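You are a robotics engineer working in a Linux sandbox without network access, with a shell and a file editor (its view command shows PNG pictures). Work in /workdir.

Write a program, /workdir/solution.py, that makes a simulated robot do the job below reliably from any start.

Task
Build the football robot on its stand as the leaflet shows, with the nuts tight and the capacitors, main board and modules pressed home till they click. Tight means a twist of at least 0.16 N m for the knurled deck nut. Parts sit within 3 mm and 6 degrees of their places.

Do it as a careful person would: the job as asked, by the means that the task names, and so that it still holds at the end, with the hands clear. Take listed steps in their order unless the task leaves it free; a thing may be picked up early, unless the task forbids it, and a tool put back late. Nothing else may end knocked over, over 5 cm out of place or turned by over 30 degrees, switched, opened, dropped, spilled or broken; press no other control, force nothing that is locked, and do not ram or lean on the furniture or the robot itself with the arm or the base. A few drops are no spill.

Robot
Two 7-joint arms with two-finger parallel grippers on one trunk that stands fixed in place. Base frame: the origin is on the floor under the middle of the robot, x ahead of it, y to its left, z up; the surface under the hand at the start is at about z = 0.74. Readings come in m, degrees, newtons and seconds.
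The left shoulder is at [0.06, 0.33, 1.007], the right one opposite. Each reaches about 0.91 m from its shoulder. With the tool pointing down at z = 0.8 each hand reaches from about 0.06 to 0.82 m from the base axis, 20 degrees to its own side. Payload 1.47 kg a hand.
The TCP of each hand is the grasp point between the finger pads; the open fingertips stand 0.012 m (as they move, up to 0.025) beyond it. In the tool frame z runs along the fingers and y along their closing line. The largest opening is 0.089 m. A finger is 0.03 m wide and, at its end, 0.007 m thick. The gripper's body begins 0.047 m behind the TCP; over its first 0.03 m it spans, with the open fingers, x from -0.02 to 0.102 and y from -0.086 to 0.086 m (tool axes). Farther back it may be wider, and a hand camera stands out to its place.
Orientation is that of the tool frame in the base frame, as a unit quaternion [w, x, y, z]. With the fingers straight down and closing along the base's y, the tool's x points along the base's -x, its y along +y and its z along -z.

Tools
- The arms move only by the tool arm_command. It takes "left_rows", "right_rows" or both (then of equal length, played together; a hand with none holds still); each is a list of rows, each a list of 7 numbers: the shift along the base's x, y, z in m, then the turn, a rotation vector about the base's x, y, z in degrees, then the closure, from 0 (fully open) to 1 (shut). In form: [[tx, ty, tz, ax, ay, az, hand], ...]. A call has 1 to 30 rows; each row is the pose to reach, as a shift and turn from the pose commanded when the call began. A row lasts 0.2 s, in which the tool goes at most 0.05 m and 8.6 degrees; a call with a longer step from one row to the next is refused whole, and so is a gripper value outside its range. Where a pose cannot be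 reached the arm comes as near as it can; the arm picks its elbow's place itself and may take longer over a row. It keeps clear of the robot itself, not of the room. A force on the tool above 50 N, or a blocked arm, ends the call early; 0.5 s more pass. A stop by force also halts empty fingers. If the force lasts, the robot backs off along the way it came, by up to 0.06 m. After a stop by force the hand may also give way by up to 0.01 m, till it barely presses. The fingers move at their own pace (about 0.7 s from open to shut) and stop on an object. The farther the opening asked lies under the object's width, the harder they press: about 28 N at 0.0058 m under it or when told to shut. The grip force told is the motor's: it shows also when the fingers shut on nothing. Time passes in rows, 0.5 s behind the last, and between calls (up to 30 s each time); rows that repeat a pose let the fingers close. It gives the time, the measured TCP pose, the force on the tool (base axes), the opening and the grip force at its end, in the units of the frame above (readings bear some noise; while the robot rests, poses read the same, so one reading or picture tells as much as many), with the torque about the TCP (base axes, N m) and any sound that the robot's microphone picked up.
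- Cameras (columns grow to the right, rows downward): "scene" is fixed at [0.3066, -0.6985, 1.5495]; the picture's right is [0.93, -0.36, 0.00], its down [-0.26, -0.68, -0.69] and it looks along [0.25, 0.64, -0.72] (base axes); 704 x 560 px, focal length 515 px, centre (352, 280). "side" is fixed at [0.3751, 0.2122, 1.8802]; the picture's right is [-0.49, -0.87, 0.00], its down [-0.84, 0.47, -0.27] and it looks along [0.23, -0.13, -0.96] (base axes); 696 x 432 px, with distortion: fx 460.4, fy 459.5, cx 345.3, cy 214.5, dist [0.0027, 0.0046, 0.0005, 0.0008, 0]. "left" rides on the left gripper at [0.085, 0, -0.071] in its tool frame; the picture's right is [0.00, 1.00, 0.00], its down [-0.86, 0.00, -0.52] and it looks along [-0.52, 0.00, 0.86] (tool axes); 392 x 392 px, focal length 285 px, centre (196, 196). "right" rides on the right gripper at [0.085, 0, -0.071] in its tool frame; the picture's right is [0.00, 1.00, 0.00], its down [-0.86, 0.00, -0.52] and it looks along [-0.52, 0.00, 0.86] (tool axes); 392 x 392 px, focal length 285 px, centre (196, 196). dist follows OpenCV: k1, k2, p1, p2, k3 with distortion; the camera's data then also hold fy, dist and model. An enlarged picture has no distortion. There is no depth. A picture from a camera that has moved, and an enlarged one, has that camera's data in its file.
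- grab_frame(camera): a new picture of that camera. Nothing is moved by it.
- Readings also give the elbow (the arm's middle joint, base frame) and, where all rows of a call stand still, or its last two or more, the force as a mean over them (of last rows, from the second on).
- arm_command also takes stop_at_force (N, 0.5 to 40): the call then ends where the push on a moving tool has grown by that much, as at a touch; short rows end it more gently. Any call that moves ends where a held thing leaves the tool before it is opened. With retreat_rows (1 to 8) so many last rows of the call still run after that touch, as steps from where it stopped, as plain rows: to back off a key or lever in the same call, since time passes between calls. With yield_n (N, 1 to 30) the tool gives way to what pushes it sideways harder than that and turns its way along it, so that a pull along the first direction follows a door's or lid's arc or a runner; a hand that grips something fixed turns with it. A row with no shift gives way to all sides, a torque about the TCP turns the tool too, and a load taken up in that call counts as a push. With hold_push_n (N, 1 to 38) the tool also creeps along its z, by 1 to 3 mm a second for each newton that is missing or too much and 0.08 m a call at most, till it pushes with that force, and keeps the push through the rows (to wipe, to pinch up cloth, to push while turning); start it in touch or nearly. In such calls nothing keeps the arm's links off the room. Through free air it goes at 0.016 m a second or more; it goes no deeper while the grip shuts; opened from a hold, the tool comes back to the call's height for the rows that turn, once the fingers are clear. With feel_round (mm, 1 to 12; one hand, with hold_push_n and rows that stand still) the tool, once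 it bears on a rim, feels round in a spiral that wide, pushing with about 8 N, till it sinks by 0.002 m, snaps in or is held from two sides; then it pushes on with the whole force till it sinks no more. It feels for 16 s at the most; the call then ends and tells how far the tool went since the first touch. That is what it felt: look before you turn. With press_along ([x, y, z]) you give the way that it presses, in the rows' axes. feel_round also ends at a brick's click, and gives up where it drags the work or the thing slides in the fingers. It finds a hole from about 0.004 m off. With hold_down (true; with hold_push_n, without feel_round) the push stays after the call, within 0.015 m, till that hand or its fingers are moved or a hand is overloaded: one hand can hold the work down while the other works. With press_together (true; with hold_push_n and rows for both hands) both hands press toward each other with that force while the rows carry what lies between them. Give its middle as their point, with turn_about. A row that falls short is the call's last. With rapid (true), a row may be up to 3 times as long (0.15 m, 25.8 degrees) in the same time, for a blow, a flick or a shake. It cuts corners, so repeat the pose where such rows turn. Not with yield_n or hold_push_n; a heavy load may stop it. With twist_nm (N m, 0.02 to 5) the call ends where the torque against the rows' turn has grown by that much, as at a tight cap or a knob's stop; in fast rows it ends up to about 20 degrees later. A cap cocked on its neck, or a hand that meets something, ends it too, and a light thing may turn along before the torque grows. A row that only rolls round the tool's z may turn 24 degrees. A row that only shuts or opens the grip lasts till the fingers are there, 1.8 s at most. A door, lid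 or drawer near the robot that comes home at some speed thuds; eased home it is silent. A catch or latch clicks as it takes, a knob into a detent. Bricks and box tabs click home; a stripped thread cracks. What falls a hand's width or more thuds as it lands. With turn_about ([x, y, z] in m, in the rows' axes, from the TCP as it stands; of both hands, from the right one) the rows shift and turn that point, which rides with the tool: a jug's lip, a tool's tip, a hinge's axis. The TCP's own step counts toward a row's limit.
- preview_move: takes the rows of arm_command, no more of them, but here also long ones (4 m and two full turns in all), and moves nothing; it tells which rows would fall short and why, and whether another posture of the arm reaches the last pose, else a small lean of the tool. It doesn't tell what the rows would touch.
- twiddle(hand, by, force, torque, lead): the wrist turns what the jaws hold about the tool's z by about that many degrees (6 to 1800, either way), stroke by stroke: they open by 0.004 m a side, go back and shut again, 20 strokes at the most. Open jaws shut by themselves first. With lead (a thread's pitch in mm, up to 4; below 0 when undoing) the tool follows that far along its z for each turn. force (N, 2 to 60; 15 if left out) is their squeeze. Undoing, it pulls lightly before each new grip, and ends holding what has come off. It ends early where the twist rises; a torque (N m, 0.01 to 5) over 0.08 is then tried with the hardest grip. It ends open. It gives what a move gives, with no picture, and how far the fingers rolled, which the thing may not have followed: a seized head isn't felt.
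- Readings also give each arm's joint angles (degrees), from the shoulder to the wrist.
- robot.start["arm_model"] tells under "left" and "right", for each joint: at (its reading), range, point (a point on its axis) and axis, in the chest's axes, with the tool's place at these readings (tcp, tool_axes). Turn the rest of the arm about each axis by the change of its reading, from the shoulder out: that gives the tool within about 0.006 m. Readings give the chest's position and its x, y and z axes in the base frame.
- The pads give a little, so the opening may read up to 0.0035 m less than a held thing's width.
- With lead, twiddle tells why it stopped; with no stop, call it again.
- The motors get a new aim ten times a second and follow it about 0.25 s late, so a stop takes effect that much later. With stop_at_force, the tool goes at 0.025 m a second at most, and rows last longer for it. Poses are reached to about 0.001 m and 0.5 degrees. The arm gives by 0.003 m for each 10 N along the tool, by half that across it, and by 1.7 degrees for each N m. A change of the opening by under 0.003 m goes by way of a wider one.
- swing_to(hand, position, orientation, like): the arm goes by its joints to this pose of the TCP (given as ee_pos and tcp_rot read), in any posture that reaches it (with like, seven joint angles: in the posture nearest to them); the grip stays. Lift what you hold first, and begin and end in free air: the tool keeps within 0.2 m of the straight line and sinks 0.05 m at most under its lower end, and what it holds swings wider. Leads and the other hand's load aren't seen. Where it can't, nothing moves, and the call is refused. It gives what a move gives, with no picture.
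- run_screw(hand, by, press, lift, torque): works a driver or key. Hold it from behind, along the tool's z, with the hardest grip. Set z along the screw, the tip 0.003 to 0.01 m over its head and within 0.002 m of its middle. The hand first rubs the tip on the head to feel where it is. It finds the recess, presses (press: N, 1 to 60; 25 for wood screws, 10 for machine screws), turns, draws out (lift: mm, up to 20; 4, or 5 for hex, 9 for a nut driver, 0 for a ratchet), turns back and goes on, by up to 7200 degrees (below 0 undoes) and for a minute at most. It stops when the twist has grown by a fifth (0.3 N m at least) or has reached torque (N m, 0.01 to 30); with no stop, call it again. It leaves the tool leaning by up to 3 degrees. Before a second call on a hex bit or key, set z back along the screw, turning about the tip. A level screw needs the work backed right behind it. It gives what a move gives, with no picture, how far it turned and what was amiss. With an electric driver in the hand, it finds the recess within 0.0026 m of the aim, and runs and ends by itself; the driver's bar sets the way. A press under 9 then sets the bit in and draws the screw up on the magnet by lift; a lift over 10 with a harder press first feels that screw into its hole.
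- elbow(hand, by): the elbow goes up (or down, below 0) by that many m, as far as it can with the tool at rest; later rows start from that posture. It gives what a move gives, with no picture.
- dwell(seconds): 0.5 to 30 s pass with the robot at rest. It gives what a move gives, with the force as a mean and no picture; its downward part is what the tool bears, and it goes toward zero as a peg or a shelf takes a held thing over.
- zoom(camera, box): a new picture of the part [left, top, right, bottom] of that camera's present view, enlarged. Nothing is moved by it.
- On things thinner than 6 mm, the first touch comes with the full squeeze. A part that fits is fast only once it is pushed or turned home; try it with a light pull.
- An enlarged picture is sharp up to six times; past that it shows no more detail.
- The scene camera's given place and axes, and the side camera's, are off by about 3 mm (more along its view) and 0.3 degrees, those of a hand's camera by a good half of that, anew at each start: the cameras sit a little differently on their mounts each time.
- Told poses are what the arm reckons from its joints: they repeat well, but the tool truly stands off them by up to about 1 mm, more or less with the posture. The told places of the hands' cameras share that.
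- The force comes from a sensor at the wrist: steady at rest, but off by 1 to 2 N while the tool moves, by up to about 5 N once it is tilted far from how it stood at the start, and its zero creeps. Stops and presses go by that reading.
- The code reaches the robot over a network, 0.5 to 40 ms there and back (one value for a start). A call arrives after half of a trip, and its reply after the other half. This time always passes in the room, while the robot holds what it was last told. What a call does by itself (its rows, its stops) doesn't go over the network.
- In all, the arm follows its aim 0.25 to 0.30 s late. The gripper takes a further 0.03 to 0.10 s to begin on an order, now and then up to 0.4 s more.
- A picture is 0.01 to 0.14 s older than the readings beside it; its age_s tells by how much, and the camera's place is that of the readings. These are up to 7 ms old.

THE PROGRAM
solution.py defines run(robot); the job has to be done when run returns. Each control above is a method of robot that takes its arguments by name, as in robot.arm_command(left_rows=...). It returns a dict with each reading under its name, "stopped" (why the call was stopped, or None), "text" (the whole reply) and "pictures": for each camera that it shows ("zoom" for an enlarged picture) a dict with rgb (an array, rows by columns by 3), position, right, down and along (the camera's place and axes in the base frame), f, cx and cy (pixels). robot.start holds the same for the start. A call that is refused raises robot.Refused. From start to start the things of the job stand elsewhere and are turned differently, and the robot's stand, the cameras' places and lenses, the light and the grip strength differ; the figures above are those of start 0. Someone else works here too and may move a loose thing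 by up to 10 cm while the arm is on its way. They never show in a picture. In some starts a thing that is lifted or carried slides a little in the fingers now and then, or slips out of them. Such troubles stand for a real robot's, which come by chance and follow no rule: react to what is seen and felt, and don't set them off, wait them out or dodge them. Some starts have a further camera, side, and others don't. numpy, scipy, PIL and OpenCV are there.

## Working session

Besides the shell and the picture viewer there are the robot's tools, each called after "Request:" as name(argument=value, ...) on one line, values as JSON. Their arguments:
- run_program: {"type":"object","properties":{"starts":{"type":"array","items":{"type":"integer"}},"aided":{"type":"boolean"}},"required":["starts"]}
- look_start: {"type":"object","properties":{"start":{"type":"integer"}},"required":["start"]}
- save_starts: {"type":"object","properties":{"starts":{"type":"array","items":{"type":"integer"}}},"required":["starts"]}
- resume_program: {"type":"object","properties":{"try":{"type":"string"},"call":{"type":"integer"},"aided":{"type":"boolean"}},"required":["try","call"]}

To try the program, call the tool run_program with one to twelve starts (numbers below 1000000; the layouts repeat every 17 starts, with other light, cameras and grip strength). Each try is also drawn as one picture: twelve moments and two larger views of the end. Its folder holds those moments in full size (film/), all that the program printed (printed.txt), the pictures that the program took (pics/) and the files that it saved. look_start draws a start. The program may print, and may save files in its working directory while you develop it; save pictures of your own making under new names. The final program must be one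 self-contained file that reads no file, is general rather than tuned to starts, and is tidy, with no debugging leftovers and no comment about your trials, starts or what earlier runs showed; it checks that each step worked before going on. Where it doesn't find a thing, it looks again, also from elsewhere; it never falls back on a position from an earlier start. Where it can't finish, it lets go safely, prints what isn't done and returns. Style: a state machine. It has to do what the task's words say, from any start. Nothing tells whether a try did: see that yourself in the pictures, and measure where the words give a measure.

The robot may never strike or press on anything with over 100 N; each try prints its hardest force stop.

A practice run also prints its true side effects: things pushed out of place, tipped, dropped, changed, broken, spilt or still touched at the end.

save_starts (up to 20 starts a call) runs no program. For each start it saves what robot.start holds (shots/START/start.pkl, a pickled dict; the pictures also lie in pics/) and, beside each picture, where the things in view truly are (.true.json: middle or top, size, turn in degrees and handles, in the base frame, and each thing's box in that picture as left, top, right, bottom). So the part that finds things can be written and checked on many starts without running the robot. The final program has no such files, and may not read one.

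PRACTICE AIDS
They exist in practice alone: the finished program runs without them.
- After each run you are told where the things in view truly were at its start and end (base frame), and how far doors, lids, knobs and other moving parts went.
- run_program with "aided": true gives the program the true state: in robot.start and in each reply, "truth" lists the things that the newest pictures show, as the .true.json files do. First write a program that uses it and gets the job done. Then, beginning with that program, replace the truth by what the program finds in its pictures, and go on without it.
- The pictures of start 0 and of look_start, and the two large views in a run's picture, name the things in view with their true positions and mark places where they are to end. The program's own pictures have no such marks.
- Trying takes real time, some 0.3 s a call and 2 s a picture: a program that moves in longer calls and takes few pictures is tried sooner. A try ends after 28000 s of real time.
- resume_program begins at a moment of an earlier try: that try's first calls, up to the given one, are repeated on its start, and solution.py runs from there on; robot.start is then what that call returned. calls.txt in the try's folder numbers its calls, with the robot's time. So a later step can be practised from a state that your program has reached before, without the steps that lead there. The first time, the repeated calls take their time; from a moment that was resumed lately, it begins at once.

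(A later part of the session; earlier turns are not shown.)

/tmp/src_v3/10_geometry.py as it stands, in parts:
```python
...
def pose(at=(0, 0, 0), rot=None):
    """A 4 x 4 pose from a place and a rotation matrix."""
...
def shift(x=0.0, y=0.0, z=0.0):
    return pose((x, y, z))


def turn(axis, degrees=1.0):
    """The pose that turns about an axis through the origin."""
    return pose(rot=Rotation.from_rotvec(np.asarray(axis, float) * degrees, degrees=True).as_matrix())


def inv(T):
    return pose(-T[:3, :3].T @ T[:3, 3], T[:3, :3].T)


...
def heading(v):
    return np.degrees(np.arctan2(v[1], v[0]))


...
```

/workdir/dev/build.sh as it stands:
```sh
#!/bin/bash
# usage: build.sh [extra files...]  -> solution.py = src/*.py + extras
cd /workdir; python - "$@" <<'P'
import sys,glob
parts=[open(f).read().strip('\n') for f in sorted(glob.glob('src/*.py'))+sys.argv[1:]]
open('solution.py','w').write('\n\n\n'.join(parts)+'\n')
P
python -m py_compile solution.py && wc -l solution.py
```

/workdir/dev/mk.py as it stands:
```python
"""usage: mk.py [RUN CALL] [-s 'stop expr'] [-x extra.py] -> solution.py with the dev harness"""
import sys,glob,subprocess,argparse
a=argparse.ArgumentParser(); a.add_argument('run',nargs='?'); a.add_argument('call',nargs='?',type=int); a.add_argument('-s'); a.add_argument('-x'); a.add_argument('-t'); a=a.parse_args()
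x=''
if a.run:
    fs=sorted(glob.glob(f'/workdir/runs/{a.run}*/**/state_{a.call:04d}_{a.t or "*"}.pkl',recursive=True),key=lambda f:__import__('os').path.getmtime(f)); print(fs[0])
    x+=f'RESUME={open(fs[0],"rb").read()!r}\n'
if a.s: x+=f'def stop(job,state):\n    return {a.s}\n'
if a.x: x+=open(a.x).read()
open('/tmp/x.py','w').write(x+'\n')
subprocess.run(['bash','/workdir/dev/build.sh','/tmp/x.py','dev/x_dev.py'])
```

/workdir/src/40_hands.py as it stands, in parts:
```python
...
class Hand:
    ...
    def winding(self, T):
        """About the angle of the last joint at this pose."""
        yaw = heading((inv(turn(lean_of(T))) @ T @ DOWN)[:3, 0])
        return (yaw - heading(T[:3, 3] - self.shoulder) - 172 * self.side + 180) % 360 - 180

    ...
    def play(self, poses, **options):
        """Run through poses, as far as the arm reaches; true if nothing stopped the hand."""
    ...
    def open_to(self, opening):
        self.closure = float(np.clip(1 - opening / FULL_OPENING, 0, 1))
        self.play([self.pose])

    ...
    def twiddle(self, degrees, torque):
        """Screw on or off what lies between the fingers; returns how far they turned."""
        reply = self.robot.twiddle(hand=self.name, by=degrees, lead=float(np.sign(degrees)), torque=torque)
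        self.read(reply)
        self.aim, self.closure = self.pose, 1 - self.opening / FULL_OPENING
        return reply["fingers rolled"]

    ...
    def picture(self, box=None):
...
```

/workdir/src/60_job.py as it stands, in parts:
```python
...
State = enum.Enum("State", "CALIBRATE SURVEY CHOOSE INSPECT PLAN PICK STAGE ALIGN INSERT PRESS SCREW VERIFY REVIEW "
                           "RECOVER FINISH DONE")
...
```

```bash
cd /workdir; sed -n '292,380p' runs/022_start2/log.txt | cut -c1-260; ls runs/022_start2 | grep -v -E "^(state_|p_|v_)"; sed -n '560,570p;620,630p' runs/022_start2/calls.txt | cut -c1-260
```

```text
539 PICK nut t1714 r1211 tangle 22 45
     543 hover 0.43 [truth-est [ 0.3 -0.8 -0.7] tilt 0/0 yaw -165.0/65]
     548 grip 22.40 22.60 [-0.11 -0.8  -0.24]
     550 held 0.54 [ 0.06 -0.    0.02  0.   -0.06  0.  ] 0.54 [ 0.06 -0.   -0.02  0.01 -0.18  0.  ] 22.40
550 ALIGN nut t1736 r1232 tangle 22 25
     552 held 0.70 [ 0.04 -0.01  0.01  0.    0.1   0.  ] 0.70 [ 0.07 -0.01 -0.    0.01  0.24  0.  ] 22.40
     554 held 0.69 [ 0.02  0.   -0.    0.    0.02 -0.  ] 0.69 [ 0.67  0.01 -0.63  0.01  0.48  0.  ] 22.40
     555 deck 0.67 [-0.89 -0.85  0.02 -0.69 -1.   -0.46]
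555 INSERT nut t1751 r1238 tangle 22 45
     558 over 15.63 [-0.37 -0.95 15.63 -0.34 -0.02  0.06]
     559 down 13.93 [ 0.53 -0.75 13.93  0.04  0.26  0.06] [-0.2 -0.9  0.3] True [] [ 247. -166. 1170.]
      ! 560 stopped in row 3 (right hand): it sank and bears again, or is held from two sides; the commanded pose is now the measured one
     560 felt 5.63 [ 0.13  1.25  5.63  0.06 -0.1   0.06] [-1.26 -2.06  6.01] the right tool went since the first touch: [-0.0004, 0.0022, -0.0081]
560 SCREW nut t1779 r1247 tangle 22 45
     565 twiddle 1080.00 2.77 fingers rolled: 1080.0 strokes: 7
     566 twiddle 2160.00 1.77 fingers rolled: 1080.0 strokes: 7
      ! 567 stopped: it turns too hard, or the strokes slip, at about 0.23 N m
     567 twiddle 2402.00 1.77 fingers rolled: 242.0 strokes: 4
     568 undo 4.77 34.70 fingers rolled: -970.0 strokes: 6
     569 undo 7.67 34.70 fingers rolled: -900.0 strokes: 6
      ! 570 stopped: it has come off its thread and is still held
     570 undo 13.37 22.40 fingers rolled: -360.0 strokes: 3
     570 trouble the nut does not run down
570 RECOVER nut t2604 r1586 tangle 22 36
572 ALIGN nut t2608 r1588 tangle 22 36
     575 held 0.71 [ 0.63  0.02  0.24  0.    0.24 -0.  ] 0.71 [-0.64 -0.01  1.61  0.01 -0.33  0.  ] 22.40
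     577 held 0.70 [ 0.05 -0.    0.06  0.    0.22 -0.  ] 0.70 [-1.1  -0.01  1.2   0.01 -0.48  0.  ] 22.40
     578 deck 0.67 [-0.84  0.13  0.01 -0.69 -0.85 -0.44]
578 INSERT nut t2628 r1597 tangle 22 29
     581 over 16.57 [-0.27 -0.46 16.57  0.14 -0.16  0.25]
     582 down 14.97 [ 0.03 -0.16 14.97  0.14 -0.16  0.25] [-0.1 -0.7  0.9] True [] [ 271. -203. 1175.]
      ! 583 stopped in row 3 (right hand): it sank and bears again, or is held from two sides; the commanded pose is now the measured one
     583 felt 6.88 [ 0.73  0.94  6.87  0.46 -0.65  0.25] [-0.84 -1.17  5.81] the right tool went since the first touch: [0.0003, 0.0008, -0.0082]
583 SCREW nut t2647 r1605 tangle 22 29
     584 twiddle 1080.00 4.77 fingers rolled: 1080.0 strokes: 7
     585 twiddle 2160.00 1.27 fingers rolled: 1080.0 strokes: 7
      ! 586 stopped: the twist at the wrist rose to the torque asked for
     586 twiddle 2402.00 1.27 fingers rolled: 242.0 strokes: 4
587 VERIFY nut t3001 r1774 tangle 22 36
     594 deck 0.73 [-0.31 -0.11  0.54 -0.1   0.16 -0.37]
     594 sits nut 0.75 [ 0.58  0.35  0.69 -0.16 -0.12 -0.  ]
594 CHOOSE nut t3018 r1789 tangle 22 24
594 INSPECT nut t3018 r1789 tangle 22 24
    [ 714. -363.  747.] merit 1.64 borne 0.60 [truth-est [ 0.6 -0.7 -0.5] tilt 0/0 yaw 5.0/143]
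601 PLAN nut t3036 r1808 tangle 22 26
    right w22.6 lean 0>0 tilt 0>0 open 39 final True goal [592. -27. 828.]
601 PICK nut t3036 r1808 tangle 22 26
     605 hover 0.57 [truth-est [ 0.4 -1.  -0.5] tilt 0/0 yaw 5.0/99]
     610 grip 22.80 22.60 [ 0.03 -0.87  0.38]
     612 held 0.69 [-0.09 -0.   -0.16  0.02 -0.01  0.  ] 0.69 [ 0.51  0.   -0.74  0.02  0.55  0.  ] 22.80
612 ALIGN nut t3059 r1830 tangle 22 4
     614 held 0.72 [ 0.01 -0.   -0.02  0.01  0.1   0.  ] 0.72 [ 0.11 -0.01 -0.09  0.01  0.39  0.  ] 22.80
     616 held 0.69 [ 0.02 -0.01 -0.01  0.01  0.08  0.  ] 0.69 [ 0.6  -0.   -0.55  0.01  0.64  0.  ] 22.80
     617 deck 0.68 [ 0.05 -0.22  0.13 -0.28 -0.13  0.11]
617 INSERT nut t3070 r1836 tangle 22 25
     620 over 16.95 [-0.36  0.44 16.95  0.14  0.28  0.06]
     621 down 7.15 [0.34 0.44 7.15 0.14 0.12 0.06] [ 0.5 -0.3  0.9] True [] [ 243. -239. 1223.]
621 SCREW nut t3077 r1842 tangle 22 25
     622 twiddle 1140.00 4.57 fingers rolled: 1140.0 strokes: 7
     623 twiddle 2220.00 2.77 fingers rolled: 1080.0 strokes: 7
     624 twiddle 3120.00 2.47 fingers rolled: 900.0 strokes: 7
     625 twiddle 3840.00 1.27 fingers rolled: 720.0 strokes: 7
     626 undo 3.37 34.70 fingers rolled: -850.0 strokes: 7
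     627 undo 5.77 34.70 fingers rolled: -950.0 strokes: 6
      ! 628 stopped: it has come off its thread and is still held
     628 undo 12.67 22.40 fingers rolled: -900.0 strokes: 6
     628 trouble the nut does not run down
628 RECOVER nut t3851 r2306 tangle 22 42
630 ALIGN nut t3854 r2308 tangle 22 42
     632 held 0.67 [ 0.3   0.02  0.11  0.02  0.42 -0.  ] 0.68 [-0.47  0.03  1.25  0.03  1.22 -0.  ] 22.40
     634 held 0.67 [ 0.14  0.    0.08  0.02  0.64 -0.  ] 0.68 [-0.7   0.01  1.07  0.03  0.85  0.  ] 22.40
     635 deck 0.69 [ 0.   -0.03  0.04  0.    0.07 -1.58]
635 INSERT nut t3866 r2316 tangle 22 20
     637 over 16.47 [-0.13  0.28 16.48  0.17  0.08 -0.14]
     638 down 7.47 [ 1.07  1.08  7.48  0.17  0.08 -0.14] [ 0.2 -0.6  0.6] True [] [ 257. -260. 1219.]
638 SCREW nut t3874 r2321 tangle 22 20
     643 twiddle 1140.00 4.37 fingers rolled: 1140.0 strokes: 7
     644 twiddle 2210.00 2.37 fingers rolled: 1070.0 strokes: 7
     645 twiddle 2930.00 2.47 fingers rolled: 720.0 strokes: 6
     646 twiddle 3508.00 1.47 fingers rolled: 578.0 strokes: 8
     647 twiddle 4608.00 0.87 fingers rolled: 1100.0 strokes: 7
     648 undo 2.07 34.70 fingers rolled: -557.0 strokes: 9
     649 undo 4.17 34.70 fingers rolled: -870.0 strokes: 6
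     650 undo 6.97 34.30 fingers rolled: -900.0 strokes: 6
     650 trouble the nut does not run down
650 RECOVER nut t4733 r2864 tangle 22 40
      ! 652 stopped in row 6 (right hand): the held thing left the tool; the commanded pose is now the measured one
652 ALIGN nut t4738 r2866 tangle 22 41
     653 trouble the nut has slipped out
calls.txt
cams.pkl
film
film.png
log.txt
pics
printed.txt
solution.py
560 1247.2 s arm_command
561 1248.2 s arm_command
562 1249.1 s arm_command
563 1250.1 s arm_command
564 1251.0 s arm_command
565 1311.6 s twiddle
566 1380.8 s twiddle
567 1416.0 s twiddle
568 1481.7 s twiddle
569 1555.4 s twiddle
570 1585.6 s twiddle
620 1839.3 s arm_command
621 1841.7 s arm_command
622 1902.0 s twiddle
623 1971.5 s twiddle
624 2039.0 s twiddle
625 2102.1 s twiddle
626 2164.3 s twiddle
627 2236.8 s twiddle
628 2305.8 s twiddle
629 2306.5 s arm_command
630 2308.1 s arm_command
```

```bash
cd /workdir; cat > /tmp/e1.py <<'EOF'
def before(job,state,spy):
    hand=job.hand
    def show(tag):
        print(tag,'p',hand.pose[:3,3].round(1),'wind',round(hand.winding(hand.pose)),'J7',hand.joints[6],'F',hand.force.round(1),'T',hand.torque.round(3),'open',round(hand.opening,1),'grip',spy.last['right_finger_force'],hand.stopped,flush=True)
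    show('start')
    r=hand.twiddle(1000,0.2); show(f'tw {r}'); print(hand.text)
    r=hand.twiddle(900,0.2); show(f'tw {r}')
    for k in range(6):
        # back to the start of a stroke
        w=hand.winding(hand.pose)
        hand.open_to(32)
        back=hand.pose@turn(Z,-120) if k else hand.pose@turn(Z,-60)
        hand.play([hand.pose@turn(Z,a) for a in np.linspace(0,-120 if k else -60,7)[1:]]); show('back')
        hand.open_to(0); show('shut')
        for j in range(4):
            hand.play([hand.pose@turn(Z,a) for a in (10,20,30,30)]); show(f' turn {k} {j}')
    return State.DONE
EOF
python dev/mk.py 022_start2 621 -t SCREW -x /tmp/e1.py
```

```text
2137 solution.py
/workdir/runs/022_start2/state_0621_SCREW.pkl
```

Request:
resume_program(try="022_start2", call=621, aided=true)

```text
start 2: the program ran to its end; ended at 2014 s after 44 calls; force stops 0; side effects: st nut is still touched; picture: runs/023_start2/film.png
truly, at the start (base frame, m): drive unit middle [0.398, 0.517, 0.763], turned 121.0 degrees; drive unit middle [0.437, 0.041, 0.763], turned 147.0 degrees; drive unit middle [0.432, 0.399, 0.766], turned -178.0 degrees; drive unit middle [0.417, 0.185, 0.759], turned -49.0 degrees; kicker solenoid middle [0.47, -0.131, 0.754], turned 117.0 degrees; dribbler head middle [0.439, -0.421, 0.767], turned -71.0 degrees; spacer sleeve middle [0.643, -0.135, 0.778], turned -91.0 degrees; spacer sleeve middle [0.642, -0.19, 0.778], turned -91.0 degrees; spacer sleeve middle [0.641, -0.244, 0.778], turned -91.0 degrees; deck plate middle [0.619, 0.256, 0.747], turned -99.0 degrees; battery pack middle [0.816, -0.232, 0.795], turned -68.0 degrees; kicker capacitor middle [0.562, -0.102, 0.765], turned -70.0 degrees; kicker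 capacitor middle [0.489, -0.424, 0.765], turned 163.0 degrees; knurled deck nut middle [0.566, -0.464, 0.747], turned 30.0 degrees; knurled deck nut middle [0.715, -0.364, 0.747], turned 5.0 degrees; knurled deck nut middle [0.577, -0.297, 0.747], turned -165.0 degrees
truly, at the end (base frame, m): drive unit middle [0.554, 0.107, 0.792], turned 119.0 degrees; drive unit middle [0.632, 0.002, 0.792], turned -45.0 degrees; drive unit middle [0.635, 0.095, 0.792], turned 42.0 degrees; drive unit middle [0.55, -0.006, 0.792], turned -123.0 degrees; kicker solenoid middle [0.558, 0.05, 0.782], turned -92.0 degrees; dribbler head middle [0.526, 0.052, 0.795], turned 88.0 degrees; spacer sleeve middle [0.611, 0.049, 0.797], turned -84.0 degrees; spacer sleeve middle [0.593, -0.027, 0.797], turned -52.0 degrees; spacer sleeve middle [0.598, 0.125, 0.797], turned -56.0 degrees; deck plate middle [0.593, 0.049, 0.833], turned -92.0 degrees; battery pack middle [0.816, -0.232, 0.795], turned -68.0 degrees; kicker capacitor middle [0.586, 0.015, 0.793], turned -48.0 degrees; kicker capacitor middle [0.588, 0.083, 0.793], turned -8.0 degrees; knurled deck nut middle [0.566, -0.464, 0.747], turned 30.0 degrees; knurled deck nut middle [0.593, -0.027, 0.836], turned -29.0 degrees; knurled deck nut middle [0.61, 0.049, 0.836], turned 36.0 degrees
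.0 F [-0.3 -1.1  0.4] T [ 0.16 -0.03  0.13] open 22.4 grip 20.7 None
 turn 2 1 p [592.8 -26.6 860.3] wind -49 J7 42.0 F [-0.3 -1.5  0.1] T [0.21 0.01 0.01] open 22.1 grip 20.7 None
 turn 2 2 p [593.  -26.9 860. ] wind -79 J7 70.0 F [-0.9 -3.4  0.6] T [ 0.16 -0.07  0.08] open 22.1 grip 20.9 None
 turn 2 3 p [592.2 -25.6 860.1] wind -109 J7 97.8 F [-2.3 -1.1  0.6] T [ 0.2  -0.02  0.08] open 22.4 grip 20.8 None
back p [592.9 -27.1 859.6] wind 11 J7 -13.8 F [-0.4 -1.2 -0.4] T [ 0.18 -0.04  0.  ] open 31.6 grip 0.1 None
shut p [593.4 -26.1 860.9] wind 11 J7 -13.8 F [-0.3 -1.   0.6] T [ 0.19 -0.03  0.03] open 22.4 grip 20.6 None
 turn 3 0 p [592.9 -26.7 860.2] wind -19 J7 14.2 F [ 0.4 -1.8  0.4] T [ 0.16 -0.04  0.08] open 22.4 grip 21.1 None
 turn 3 1 p [593.4 -26.8 860. ] wind -49 J7 42.0 F [ 2.  -2.7  0.3] T [0.15 0.02 0.02] open 22.4 grip 21.2 None
 turn 3 2 p [592.3 -26.3 859.8] wind -79 J7 70.2 F [-2.3 -3.6  1.5] T [0.13 0.02 0.08] open 22.4 grip 20.6 None
 turn 3 3 p [592.6 -26.5 859.7] wind -109 J7 98.0 F [-0.2 -2.2  0.4] T [ 0.16 -0.03 -0.02] open 22.4 grip 20.4 None
back p [592.5 -26.6 859.3] wind 11 J7 -13.6 F [-0.4 -1.2 -0.1] T [ 0.19 -0.06  0.01] open 31.6 grip 0.0 None
shut p [593.  -26.  860.7] wind 11 J7 -13.6 F [-0.1 -1.4  0.5] T [0.17 0.01 0.01] open 22.4 grip 21.0 None
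 turn 4 0 p [593.2 -26.4 860.2] wind -19 J7 14.2 F [ 0.2 -1.9  0. ] T [ 0.12  0.01 -0.03] open 22.4 grip 20.9 None
 turn 4 1 p [592.6 -26.6 859.9] wind -49 J7 42.0 F [-0.3 -1.8  0.1] T [ 0.15 -0.01  0.01] open 22.4 grip 20.8 None
 turn 4 2 p [592.7 -27.  859.8] wind -79 J7 70.4 F [-2.2 -3.7  0.9] T [ 0.2  -0.01  0.06] open 22.4 grip 20.6 None
 turn 4 3 p [591.8 -25.5 859.5] wind -110 J7 98.3 F [-0.6 -0.1  0.2] T [0.24 0.05 0.  ] open 22.4 grip 20.7 None
back p [593.1 -26.3 860.6] wind 11 J7 -13.6 F [ 0.2 -1.  -0.3] T [0.17 0.02 0.  ] open 31.6 grip 0.0 None
shut p [592.9 -26.2 860.6] wind 11 J7 -13.7 F [-0.5 -1.   0.1] T [ 0.2  -0.02  0.01] open 22.4 grip 21.7 None
 turn 5 0 p [593.1 -26.5 860.4] wind -19 J7 14.5 F [-0.4 -1.1  0.1] T [0.12 0.01 0.01] open 22.4 grip 21.0 None
 turn 5 1 p [592.7 -26.8 860. ] wind -49 J7 42.2 F [-2.  -3.6  0.7] T [0.16 0.   0.01] open 22.4 grip 20.8 None
 turn 5 2 p [592.7 -26.9 860. ] wind -79 J7 70.3 F [-2.5 -3.6  1.3] T [ 0.15 -0.03  0.04] open 22.4 grip 20.5 None
 turn 5 3 p [592.3 -25.7 860. ] wind -109 J7 98.0 F [-2.4 -0.9  0.5] T [ 0.19  0.05 -0.03] open 22.4 grip 20.6 None
calls 665 real 265 {'twiddle': 161, 'arm_command': 104} cpu 2 left 6
```

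```bash
cd /workdir; cat runs/023_start2/printed.txt | cut -c1-220 | head -70
```

```text
start p [592.8 -26.9 864.3] wind 51 J7 -57.0 F [ 0.5 -0.3  0.9] T [ 0.18 -0.05  0.02] open 22.8 grip 20.8 stopped in row 9 (right hand): the force on the tool changed by as much as was asked; the commanded pose now lies 
tw 1000.0 p [593.  -26.8 862.2] wind -49 J7 40.7 F [-0.  -1.1  0.4] T [0.17 0.01 0.  ] open 34.7 grip 0.1 None
time: 1900.5
left_ee_pos: [0.3497, 0.5, 1.0801]
left_tcp_rot: [0.002, 0.984, -0.175, -0.004]
left_wrist_force: [-0.1, 0.1, 0.3]
left_mean force: [-0.01, 0.17, 0.22]
left_wrist_torque: [-0.02, -0.01, -0.02]
left_opening: 0.0184
left_finger_force: 0.1
left_joint angles: [-21.8, -27.5, -6.5, 124.1, -3.1, 83.7, -47.4]
left_elbow: [-0.025, 0.303, 1.2908]
right_ee_pos: [0.593, -0.0268, 0.8622]
right_tcp_rot: [0.005, 0.995, -0.096, -0.007]
right_wrist_force: [0.1, -1.0, 0.5]
right_mean force: [-0.02, -1.11, 0.43]
right_wrist_torque: [0.17, 0.01, 0.0]
right_opening: 0.0347
right_finger_force: 0.1
right_joint angles: [29.4, 34.1, 0.3, 86.9, -0.1, 59.9, 40.7]
right_elbow: [0.2411, -0.2279, 1.2201]
chest position: [-0.0001, -0.0001, 1.007]
chest axes: [[1.0, 0.0, 0.0], [0.0, 1.0, 0.0], [0.0, 0.0, 1.0]]
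fingers rolled: 1000.0
strokes: 7
tw 900.0 p [592.7 -26.4 860.1] wind -49 J7 41.9 F [-0.  -1.1  0.2] T [ 0.21 -0.01  0.01] open 34.7 grip 0.1 None
back p [593.1 -26.1 860.6] wind 11 J7 -13.9 F [ 0.  -1.1  0.5] T [ 0.19 -0.01  0.  ] open 31.6 grip 0.1 None
shut p [593.2 -26.3 860.6] wind 11 J7 -13.9 F [ 0.  -1.1  0.5] T [ 0.18 -0.05  0.01] open 22.4 grip 20.6 None
 turn 0 0 p [593.3 -26.4 860.5] wind -19 J7 14.2 F [ 2.  -2.2  2.5] T [ 0.18  0.   -0.03] open 22.4 grip 20.7 None
 turn 0 1 p [593.2 -26.8 860.4] wind -49 J7 41.9 F [ 2.8 -2.3  1.4] T [ 0.2  -0.03  0.01] open 22.4 grip 21.1 None
 turn 0 2 p [592.9 -27.1 860.3] wind -79 J7 69.8 F [ 0.4 -3.4  1.4] T [ 0.15 -0.06  0.  ] open 22.4 grip 20.9 None
 turn 0 3 p [592.8 -27.1 860.1] wind -109 J7 97.8 F [-0.9 -3.7  1.3] T [ 0.16 -0.01  0.01] open 22.4 grip 20.5 None
back p [592.4 -26.2 860.4] wind 11 J7 -13.9 F [-0.4 -1.1  0.2] T [ 0.18 -0.06  0.  ] open 31.6 grip 0.1 None
shut p [592.5 -26.4 860.1] wind 11 J7 -13.8 F [-0.  -1.1  0.3] T [ 0.16 -0.06  0.01] open 22.1 grip 21.1 None
 turn 1 0 p [592.5 -26.5 860. ] wind -19 J7 14.0 F [ 0.  -1.4  0.2] T [ 0.21  0.01 -0.02] open 22.1 grip 21.0 None
 turn 1 1 p [592.5 -26.5 860. ] wind -49 J7 42.0 F [ 0.1 -1.1  0.2] T [ 0.17 -0.02 -0.03] open 22.4 grip 21.5 None
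 turn 1 2 p [592.6 -26.4 859.9] wind -79 J7 69.9 F [ 0.1 -0.6  0.5] T [0.14 0.01 0.  ] open 22.4 grip 21.2 None
 turn 1 3 p [592.5 -26.4 859.9] wind -109 J7 97.7 F [-0.5 -1.3  0.4] T [ 0.2  -0.02 -0.02] open 22.4 grip 21.1 None
back p [592.7 -26.4 860.3] wind 11 J7 -13.8 F [-0.4 -0.7  0.1] T [ 0.14 -0.05 -0.01] open 31.6 grip 0.0 None
shut p [592.7 -26.4 860.5] wind 11 J7 -13.8 F [-0.3 -1.   0.2] T [0.19 0.01 0.02] open 22.4 grip 20.7 None
 turn 2 0 p [592.8 -26.5 860.4] wind -19 J7 14.0 F [-0.3 -1.1  0.4] T [ 0.16 -0.03  0.13] open 22.4 grip 20.7 None
 turn 2 1 p [592.8 -26.6 860.3] wind -49 J7 42.0 F [-0.3 -1.5  0.1] T [0.21 0.01 0.01] open 22.1 grip 20.7 None
 turn 2 2 p [593.  -26.9 860. ] wind -79 J7 70.0 F [-0.9 -3.4  0.6] T [ 0.16 -0.07  0.08] open 22.1 grip 20.9 None
 turn 2 3 p [592.2 -25.6 860.1] wind -109 J7 97.8 F [-2.3 -1.1  0.6] T [ 0.2  -0.02  0.08] open 22.4 grip 20.8 None
back p [592.9 -27.1 859.6] wind 11 J7 -13.8 F [-0.4 -1.2 -0.4] T [ 0.18 -0.04  0.  ] open 31.6 grip 0.1 None
shut p [593.4 -26.1 860.9] wind 11 J7 -13.8 F [-0.3 -1.   0.6] T [ 0.19 -0.03  0.03] open 22.4 grip 20.6 None
 turn 3 0 p [592.9 -26.7 860.2] wind -19 J7 14.2 F [ 0.4 -1.8  0.4] T [ 0.16 -0.04  0.08] open 22.4 grip 21.1 None
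 turn 3 1 p [593.4 -26.8 860. ] wind -49 J7 42.0 F [ 2.  -2.7  0.3] T [0.15 0.02 0.02] open 22.4 grip 21.2 None
 turn 3 2 p [592.3 -26.3 859.8] wind -79 J7 70.2 F [-2.3 -3.6  1.5] T [0.13 0.02 0.08] open 22.4 grip 20.6 None
 turn 3 3 p [592.6 -26.5 859.7] wind -109 J7 98.0 F [-0.2 -2.2  0.4] T [ 0.16 -0.03 -0.02] open 22.4 grip 20.4 None
back p [592.5 -26.6 859.3] wind 11 J7 -13.6 F [-0.4 -1.2 -0.1] T [ 0.19 -0.06  0.01] open 31.6 grip 0.0 None
shut p [593.  -26.  860.7] wind 11 J7 -13.6 F [-0.1 -1.4  0.5] T [0.17 0.01 0.01] open 22.4 grip 21.0 None
 turn 4 0 p [593.2 -26.4 860.2] wind -19 J7 14.2 F [ 0.2 -1.9  0. ] T [ 0.12  0.01 -0.03] open 22.4 grip 20.9 None
 turn 4 1 p [592.6 -26.6 859.9] wind -49 J7 42.0 F [-0.3 -1.8  0.1] T [ 0.15 -0.01  0.01] open 22.4 grip 20.8 None
 turn 4 2 p [592.7 -27.  859.8] wind -79 J7 70.4 F [-2.2 -3.7  0.9] T [ 0.2  -0.01  0.06] open 22.4 grip 20.6 None
 turn 4 3 p [591.8 -25.5 859.5] wind -110 J7 98.3 F [-0.6 -0.1  0.2] T [0.24 0.05 0.  ] open 22.4 grip 20.7 None
back p [593.1 -26.3 860.6] wind 11 J7 -13.6 F [ 0.2 -1.  -0.3] T [0.17 0.02 0.  ] open 31.6 grip 0.0 None
shut p [592.9 -26.2 860.6] wind 11 J7 -13.7 F [-0.5 -1.   0.1] T [ 0.2  -0.02  0.01] open 22.4 grip 21.7 None
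 turn 5 0 p [593.1 -26.5 860.4] wind -19 J7 14.5 F [-0.4 -1.1  0.1] T [0.12 0.01 0.01] open 22.4 grip 21.0 None
 turn 5 1 p [592.7 -26.8 860. ] wind -49 J7 42.2 F [-2.  -3.6  0.7] T [0.16 0.   0.01] open 22.4 grip 20.8 None
 turn 5 2 p [592.7 -26.9 860. ] wind -79 J7 70.3 F [-2.5 -3.6  1.3] T [ 0.15 -0.03  0.04] open 22.4 grip 20.5 None
 turn 5 3 p [592.3 -25.7 860. ] wind -109 J7 98.0 F [-2.4 -0.9  0.5] T [ 0.19  0.05 -0.03] open 22.4 grip 20.6 None
calls 665 real 265 {'twiddle': 161, 'arm_command': 104} cpu 2 left 6
```

```bash
cd /workdir; cat > /tmp/e1.py <<'EOF'
def before(job,state,spy):
    import time
    hand=job.hand
    def nut():
        hand.picture((150,150,240,240))
        t=min((t for t in spy.truth if 'nut' in t['name']),key=lambda t:np.linalg.norm(np.array(t['centre'])*1000-hand.pose[:3,3]))
        d=[t for t in spy.truth if 'deck plate' in t['name']]
        return t,d
    def show(tag,look=False):
        e=''
        if look:
            t,d=nut(); e=f"nut {t['centre']} {t['yaw']} tilt {t['tilt']} deck {d and (d[0]['centre'],d[0]['yaw'])}"
        print(tag,'t',spy.last['time'],'p',hand.pose[:3,3].round(1),'J7',hand.joints[6],'F',hand.force.round(1),'Tz',hand.torque[2].round(3),'open',round(hand.opening,1),str(hand.stopped)[:60],e,flush=True)
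    show('start',1); print(nut()[0])
    base=hand.pose.copy(); total=0
    def at(a,z): return shift(z=-z)@base@turn(Z,a)
    def stroke(twist,rate=24,span=168):
        nonlocal total
        hand.open_to(31)
        now=-heading((inv(base)@hand.pose)[:3,0])*-1
        hand.play([at(a,min(total/360,6)) for a in np.linspace(now,-10,2+int(abs(now+10)/23))[1:]])
        hand.open_to(0)
        t0=time.time()
        hand.play([at(a-10,min((total+a)/360,6)) for a in np.linspace(0,span,1+int(np.ceil(span/rate)))[1:]],twist_nm=twist)
        went=heading((inv(base)@hand.pose)[:3,0])+10
        total+=went
        show(f'stroke tw{twist} rate {rate} went {went:.0f} total {total:.0f}',1)
    for k in range(14):
        stroke(0.2,23)
    for twist,rate in ((0.1,6),(0.15,6),(0.2,6),(0.25,6),(0.15,23),(0.2,23),(0.25,23),(0.3,23),(0.2,12)):
        stroke(twist,rate,120)
    for t in (0.17,0.2):
        hand.open_to(34)
        r=hand.twiddle(200,t); show(f'twiddle {t} {r}',1)
    return State.DONE
EOF
python dev/mk.py 022_start2 621 -t SCREW -x /tmp/e1.py
```

```text
2155 solution.py
/workdir/runs/022_start2/state_0621_SCREW.pkl
```

Request:
resume_program(try="022_start2", call=621, aided=true)

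```text
start 2: the program ran to its end; ended at 2034 s after 123 calls; force stops 0; side effects: none; picture: runs/024_start2/film.png
truly, at the start (base frame, m): drive unit middle [0.398, 0.517, 0.763], turned 121.0 degrees; drive unit middle [0.437, 0.041, 0.763], turned 147.0 degrees; drive unit middle [0.432, 0.399, 0.766], turned -178.0 degrees; drive unit middle [0.417, 0.185, 0.759], turned -49.0 degrees; kicker solenoid middle [0.47, -0.131, 0.754], turned 117.0 degrees; dribbler head middle [0.439, -0.421, 0.767], turned -71.0 degrees; spacer sleeve middle [0.643, -0.135, 0.778], turned -91.0 degrees; spacer sleeve middle [0.642, -0.19, 0.778], turned -91.0 degrees; spacer sleeve middle [0.641, -0.244, 0.778], turned -91.0 degrees; deck plate middle [0.619, 0.256, 0.747], turned -99.0 degrees; battery pack middle [0.816, -0.232, 0.795], turned -68.0 degrees; kicker capacitor middle [0.562, -0.102, 0.765], turned -70.0 degrees; kicker capacitor middle [0.489, -0.424, 0.765], turned 163.0 degrees; knurled deck nut middle [0.566, -0.464, 0.747], turned 30.0 degrees; knurled deck nut middle [0.715, -0.364, 0.747], turned 5.0 degrees; knurled deck nut middle [0.577, -0.297, 0.747], turned -165.0 degrees
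truly, at the end (base frame, m): drive unit middle [0.555, 0.108, 0.792], turned 118.0 degrees; drive unit middle [0.632, 0.002, 0.792], turned -46.0 degrees; drive unit middle [0.636, 0.094, 0.792], turned 42.0 degrees; drive unit middle [0.549, -0.005, 0.792], turned -123.0 degrees; dribbler head middle [0.526, 0.052, 0.795], turned 87.0 degrees; spacer sleeve middle [0.592, -0.027, 0.797], turned -52.0 degrees; deck plate middle [0.594, 0.049, 0.833], turned -93.0 degrees; battery pack middle [0.816, -0.232, 0.795], turned -68.0 degrees; knurled deck nut middle [0.566, -0.464, 0.747], turned 30.0 degrees; knurled deck nut middle [0.592, -0.027, 0.836], turned -35.0 degrees; knurled deck nut middle [0.611, 0.048, 0.836], turned 35.0 degrees; main board middle [0.616, 0.526, 0.755], turned -101.0 degrees; radio module middle [0.388, -0.254, 0.748], turned 143.0 degrees; gyro module middle [0.567, -0.242, 0.748], turned -176.0 degrees; floor plate middle [0.594, 0.049, 0.803], turned -93.0 degrees; peg board middle [0.641, -0.234, 0.751], turned -91.0 degrees
, 0.049, 0.833], -92.0)
stroke tw0.1 rate 6 went 0 total 2242 t 1934.0 p [592.5 -26.7 858.1] J7 -64.9 F [-0.3 -0.4  0.1] Tz -0.04 open 22.8 stopped in row 2 (right hand): the torque grew by the amount nut [0.593, -0.027, 0.836] -28.0 tilt 0 deck ([0.593, 0.049, 0.833], -92.0)
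stroke tw0.15 rate 6 went 25 total 2267 t 1938.9 p [592.9 -26.  858.2] J7 -41.9 F [-0.1 -1.2  0.3] Tz -0.04 open 22.4 stopped in row 6 (right hand): the torque grew by the amount nut [0.593, -0.027, 0.836] -29.0 tilt 0 deck ([0.593, 0.049, 0.833], -92.0)
stroke tw0.2 rate 6 went 120 total 2386 t 1947.9 p [592.9 -26.9 858.3] J7 46.5 F [ 0.4 -1.3  0.5] Tz 0.14 open 22.8 None nut [0.593, -0.027, 0.836] -29.0 tilt 0 deck ([0.593, 0.049, 0.833], -92.0)
stroke tw0.25 rate 6 went 120 total 2506 t 1958.0 p [593.1 -27.2 858.3] J7 46.9 F [-0.1 -1.3  0.3] Tz 0.2 open 22.8 None nut [0.593, -0.027, 0.836] -30.0 tilt 0 deck ([0.593, 0.049, 0.833], -92.0)
stroke tw0.15 rate 23 went 57 total 2563 t 1963.4 p [592.8 -26.7 858.3] J7 -11.7 F [-0.4 -1.3  0.4] Tz 0.02 open 22.4 stopped in row 5 (right hand): the torque grew by the amount nut [0.594, -0.027, 0.836] -30.0 tilt 0 deck ([0.594, 0.049, 0.833], -92.0)
stroke tw0.2 rate 23 went 119 total 2682 t 1969.7 p [592.9 -27.  858.4] J7 46.7 F [-0.3 -1.   0.3] Tz 0.0 open 22.4 stopped in row 6 (right hand): the torque grew by the amount nut [0.593, -0.027, 0.836] -31.0 tilt 0 deck ([0.594, 0.049, 0.833], -92.0)
stroke tw0.25 rate 23 went 120 total 2802 t 1976.3 p [592.4 -26.7 858.3] J7 48.2 F [-0.1 -1.8  0.3] Tz 0.19 open 22.4 None nut [0.593, -0.027, 0.836] -31.0 tilt 0 deck ([0.594, 0.049, 0.833], -92.0)
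stroke tw0.3 rate 23 went 120 total 2922 t 1982.2 p [593.8 -27.1 858.3] J7 47.5 F [1.3 1.7 0.3] Tz 0.13 open 22.4 None nut [0.594, -0.027, 0.836] -32.0 tilt 0 deck ([0.594, 0.049, 0.833], -92.0)
stroke tw0.2 rate 12 went 120 total 3042 t 1990.1 p [593.  -27.2 858.2] J7 47.1 F [ 0.  -1.2  0.6] Tz 0.2 open 22.4 None nut [0.593, -0.027, 0.836] -33.0 tilt 0 deck ([0.594, 0.049, 0.833], -92.0)
twiddle 0.17 29.0 t 2004.3 p [592.6 -27.3 858.1] J7 76.6 F [ 0.  -1.1  0.1] Tz 0.0 open 34.7 the twist at the wrist rose to the torque asked for nut [0.593, -0.027, 0.836] -33.0 tilt 0 deck ([0.594, 0.049, 0.833], -92.0)
twiddle 0.2 200.0 t 2034.3 p [591.9 -26.6 858.7] J7 50.8 F [-0.2 -1.1  0. ] Tz 0.0 open 34.7 None nut [0.592, -0.027, 0.836] -35.0 tilt 0 deck ([0.594, 0.049, 0.833], -93.0)
calls 744 real 362 {'zoom': 22, 'arm_command': 280, 'twiddle': 60} cpu 1 left 6
```

```bash
cd /workdir; cat runs/024_start2/printed.txt | cut -c1-290
```

```text
start t 1841.7 p [592.8 -26.9 864.3] J7 -57.0 F [ 0.5 -0.3  0.9] Tz 0.02 open 22.8 stopped in row 9 (right hand): the force on the tool changed nut [0.594, -0.027, 0.842] -7.0 tilt 0 deck ([0.593, 0.049, 0.833], -92.0)
{'name': 'knurled deck nut', 'centre': [0.594, -0.027, 0.842], 'size': [0.023, 0.023, 0.014], 'yaw': -7.0, 'tilt': 0, 'foot_top_z': [0.835, 0.849]}
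stroke tw0.2 rate 23 went 168 total 168 t 1846.5 p [592.3 -26.4 864.3] J7 89.6 F [-1.5 -0.4  2.9] Tz 0.01 open 22.4 None nut [0.593, -0.027, 0.841] -175.0 tilt 0 deck ([0.593, 0.049, 0.833], -92.0)
stroke tw0.2 rate 23 went 168 total 336 t 1853.5 p [592.9 -26.6 863.1] J7 90.7 F [ 0.6 -0.4  0.3] Tz -0.02 open 22.8 None nut [0.594, -0.027, 0.841] 16.0 tilt 0 deck ([0.593, 0.049, 0.833], -92.0)
stroke tw0.2 rate 23 went 168 total 505 t 1860.5 p [592.8 -26.6 863.2] J7 90.8 F [1.7 1.  0.2] Tz 0.02 open 22.8 None nut [0.594, -0.027, 0.84] -152.0 tilt 0 deck ([0.593, 0.049, 0.833], -92.0)
stroke tw0.2 rate 23 went 168 total 673 t 1867.1 p [592.6 -26.7 862.1] J7 90.6 F [-0.9 -0.6  0.4] Tz 0.03 open 22.4 None nut [0.593, -0.027, 0.84] 39.0 tilt 0 deck ([0.593, 0.049, 0.833], -92.0)
stroke tw0.2 rate 23 went 168 total 841 t 1873.3 p [592.6 -27.1 861.6] J7 90.2 F [-1.9 -3.1  0. ] Tz 0.02 open 22.8 None nut [0.593, -0.027, 0.84] -130.0 tilt 0 deck ([0.593, 0.049, 0.833], -92.0)
stroke tw0.2 rate 23 went 168 total 1009 t 1879.5 p [592.4 -26.7 861.5] J7 90.8 F [-0.3 -1.3  0.5] Tz -0.01 open 22.4 None nut [0.593, -0.027, 0.839] 63.0 tilt 0 deck ([0.593, 0.049, 0.833], -92.0)
stroke tw0.2 rate 23 went 168 total 1178 t 1885.7 p [593.1 -26.4 860.5] J7 91.0 F [2.5 1.4 0.4] Tz 0.03 open 22.8 None nut [0.594, -0.027, 0.839] -105.0 tilt 0 deck ([0.594, 0.049, 0.833], -92.0)
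stroke tw0.2 rate 23 went 168 total 1346 t 1892.0 p [593.3 -26.6 860.8] J7 90.2 F [2.5 1.6 0.8] Tz 0.02 open 22.8 None nut [0.594, -0.027, 0.838] 88.0 tilt 0 deck ([0.594, 0.049, 0.833], -92.0)
stroke tw0.2 rate 23 went 168 total 1514 t 1898.2 p [593.  -26.9 860.5] J7 91.2 F [ 0.7 -2.7  1.4] Tz 0.02 open 22.4 None nut [0.594, -0.027, 0.838] -82.0 tilt 0 deck ([0.593, 0.049, 0.833], -92.0)
stroke tw0.2 rate 23 went 168 total 1682 t 1905.0 p [592.7 -26.5 859.9] J7 90.5 F [-3.2 -0.4  2.4] Tz 0.01 open 22.8 None nut [0.593, -0.027, 0.837] 110.0 tilt 0 deck ([0.593, 0.049, 0.833], -92.0)
stroke tw0.2 rate 23 went 168 total 1850 t 1911.4 p [593.  -26.8 859.2] J7 90.1 F [1.3 1.3 0.1] Tz 0.02 open 22.4 None nut [0.594, -0.027, 0.837] -56.0 tilt 0 deck ([0.593, 0.049, 0.833], -92.0)
stroke tw0.2 rate 23 went 168 total 2018 t 1917.6 p [592.9 -26.9 859. ] J7 89.8 F [-0.7 -1.4  0.2] Tz 0.03 open 22.8 None nut [0.594, -0.027, 0.836] 137.0 tilt 0 deck ([0.593, 0.049, 0.833], -92.0)
stroke tw0.2 rate 23 went 168 total 2186 t 1924.3 p [592.7 -26.8 858.2] J7 90.3 F [0.8 1.  0.5] Tz 0.09 open 22.4 None nut [0.593, -0.027, 0.836] -23.0 tilt 0 deck ([0.593, 0.049, 0.833], -92.0)
stroke tw0.2 rate 23 went 56 total 2242 t 1929.9 p [592.6 -26.8 858.2] J7 -13.2 F [-0.5 -0.9  0.5] Tz 0.02 open 22.4 stopped in row 4 (right hand): the torque grew by the amount nut [0.593, -0.027, 0.836] -28.0 tilt 0 deck ([0.593, 0.049, 0.833], -92.0)
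stroke tw0.1 rate 6 went 0 total 2242 t 1934.0 p [592.5 -26.7 858.1] J7 -64.9 F [-0.3 -0.4  0.1] Tz -0.04 open 22.8 stopped in row 2 (right hand): the torque grew by the amount nut [0.593, -0.027, 0.836] -28.0 tilt 0 deck ([0.593, 0.049, 0.833], -92.0)
stroke tw0.15 rate 6 went 25 total 2267 t 1938.9 p [592.9 -26.  858.2] J7 -41.9 F [-0.1 -1.2  0.3] Tz -0.04 open 22.4 stopped in row 6 (right hand): the torque grew by the amount nut [0.593, -0.027, 0.836] -29.0 tilt 0 deck ([0.593, 0.049, 0.833], -92.0)
stroke tw0.2 rate 6 went 120 total 2386 t 1947.9 p [592.9 -26.9 858.3] J7 46.5 F [ 0.4 -1.3  0.5] Tz 0.14 open 22.8 None nut [0.593, -0.027, 0.836] -29.0 tilt 0 deck ([0.593, 0.049, 0.833], -92.0)
stroke tw0.25 rate 6 went 120 total 2506 t 1958.0 p [593.1 -27.2 858.3] J7 46.9 F [-0.1 -1.3  0.3] Tz 0.2 open 22.8 None nut [0.593, -0.027, 0.836] -30.0 tilt 0 deck ([0.593, 0.049, 0.833], -92.0)
stroke tw0.15 rate 23 went 57 total 2563 t 1963.4 p [592.8 -26.7 858.3] J7 -11.7 F [-0.4 -1.3  0.4] Tz 0.02 open 22.4 stopped in row 5 (right hand): the torque grew by the amount nut [0.594, -0.027, 0.836] -30.0 tilt 0 deck ([0.594, 0.049, 0.833], -92.0)
stroke tw0.2 rate 23 went 119 total 2682 t 1969.7 p [592.9 -27.  858.4] J7 46.7 F [-0.3 -1.   0.3] Tz 0.0 open 22.4 stopped in row 6 (right hand): the torque grew by the amount nut [0.593, -0.027, 0.836] -31.0 tilt 0 deck ([0.594, 0.049, 0.833], -92.0)
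stroke tw0.25 rate 23 went 120 total 2802 t 1976.3 p [592.4 -26.7 858.3] J7 48.2 F [-0.1 -1.8  0.3] Tz 0.19 open 22.4 None nut [0.593, -0.027, 0.836] -31.0 tilt 0 deck ([0.594, 0.049, 0.833], -92.0)
stroke tw0.3 rate 23 went 120 total 2922 t 1982.2 p [593.8 -27.1 858.3] J7 47.5 F [1.3 1.7 0.3] Tz 0.13 open 22.4 None nut [0.594, -0.027, 0.836] -32.0 tilt 0 deck ([0.594, 0.049, 0.833], -92.0)
stroke tw0.2 rate 12 went 120 total 3042 t 1990.1 p [593.  -27.2 858.2] J7 47.1 F [ 0.  -1.2  0.6] Tz 0.2 open 22.4 None nut [0.593, -0.027, 0.836] -33.0 tilt 0 deck ([0.594, 0.049, 0.833], -92.0)
twiddle 0.17 29.0 t 2004.3 p [592.6 -27.3 858.1] J7 76.6 F [ 0.  -1.1  0.1] Tz 0.0 open 34.7 the twist at the wrist rose to the torque asked for nut [0.593, -0.027, 0.836] -33.0 tilt 0 deck ([0.594, 0.049, 0.833], -92.0)
twiddle 0.2 200.0 t 2034.3 p [591.9 -26.6 858.7] J7 50.8 F [-0.2 -1.1  0. ] Tz 0.0 open 34.7 None nut [0.592, -0.027, 0.836] -35.0 tilt 0 deck ([0.594, 0.049, 0.833], -93.0)
calls 744 real 362 {'zoom': 22, 'arm_command': 280, 'twiddle': 60} cpu 1 left 6
```

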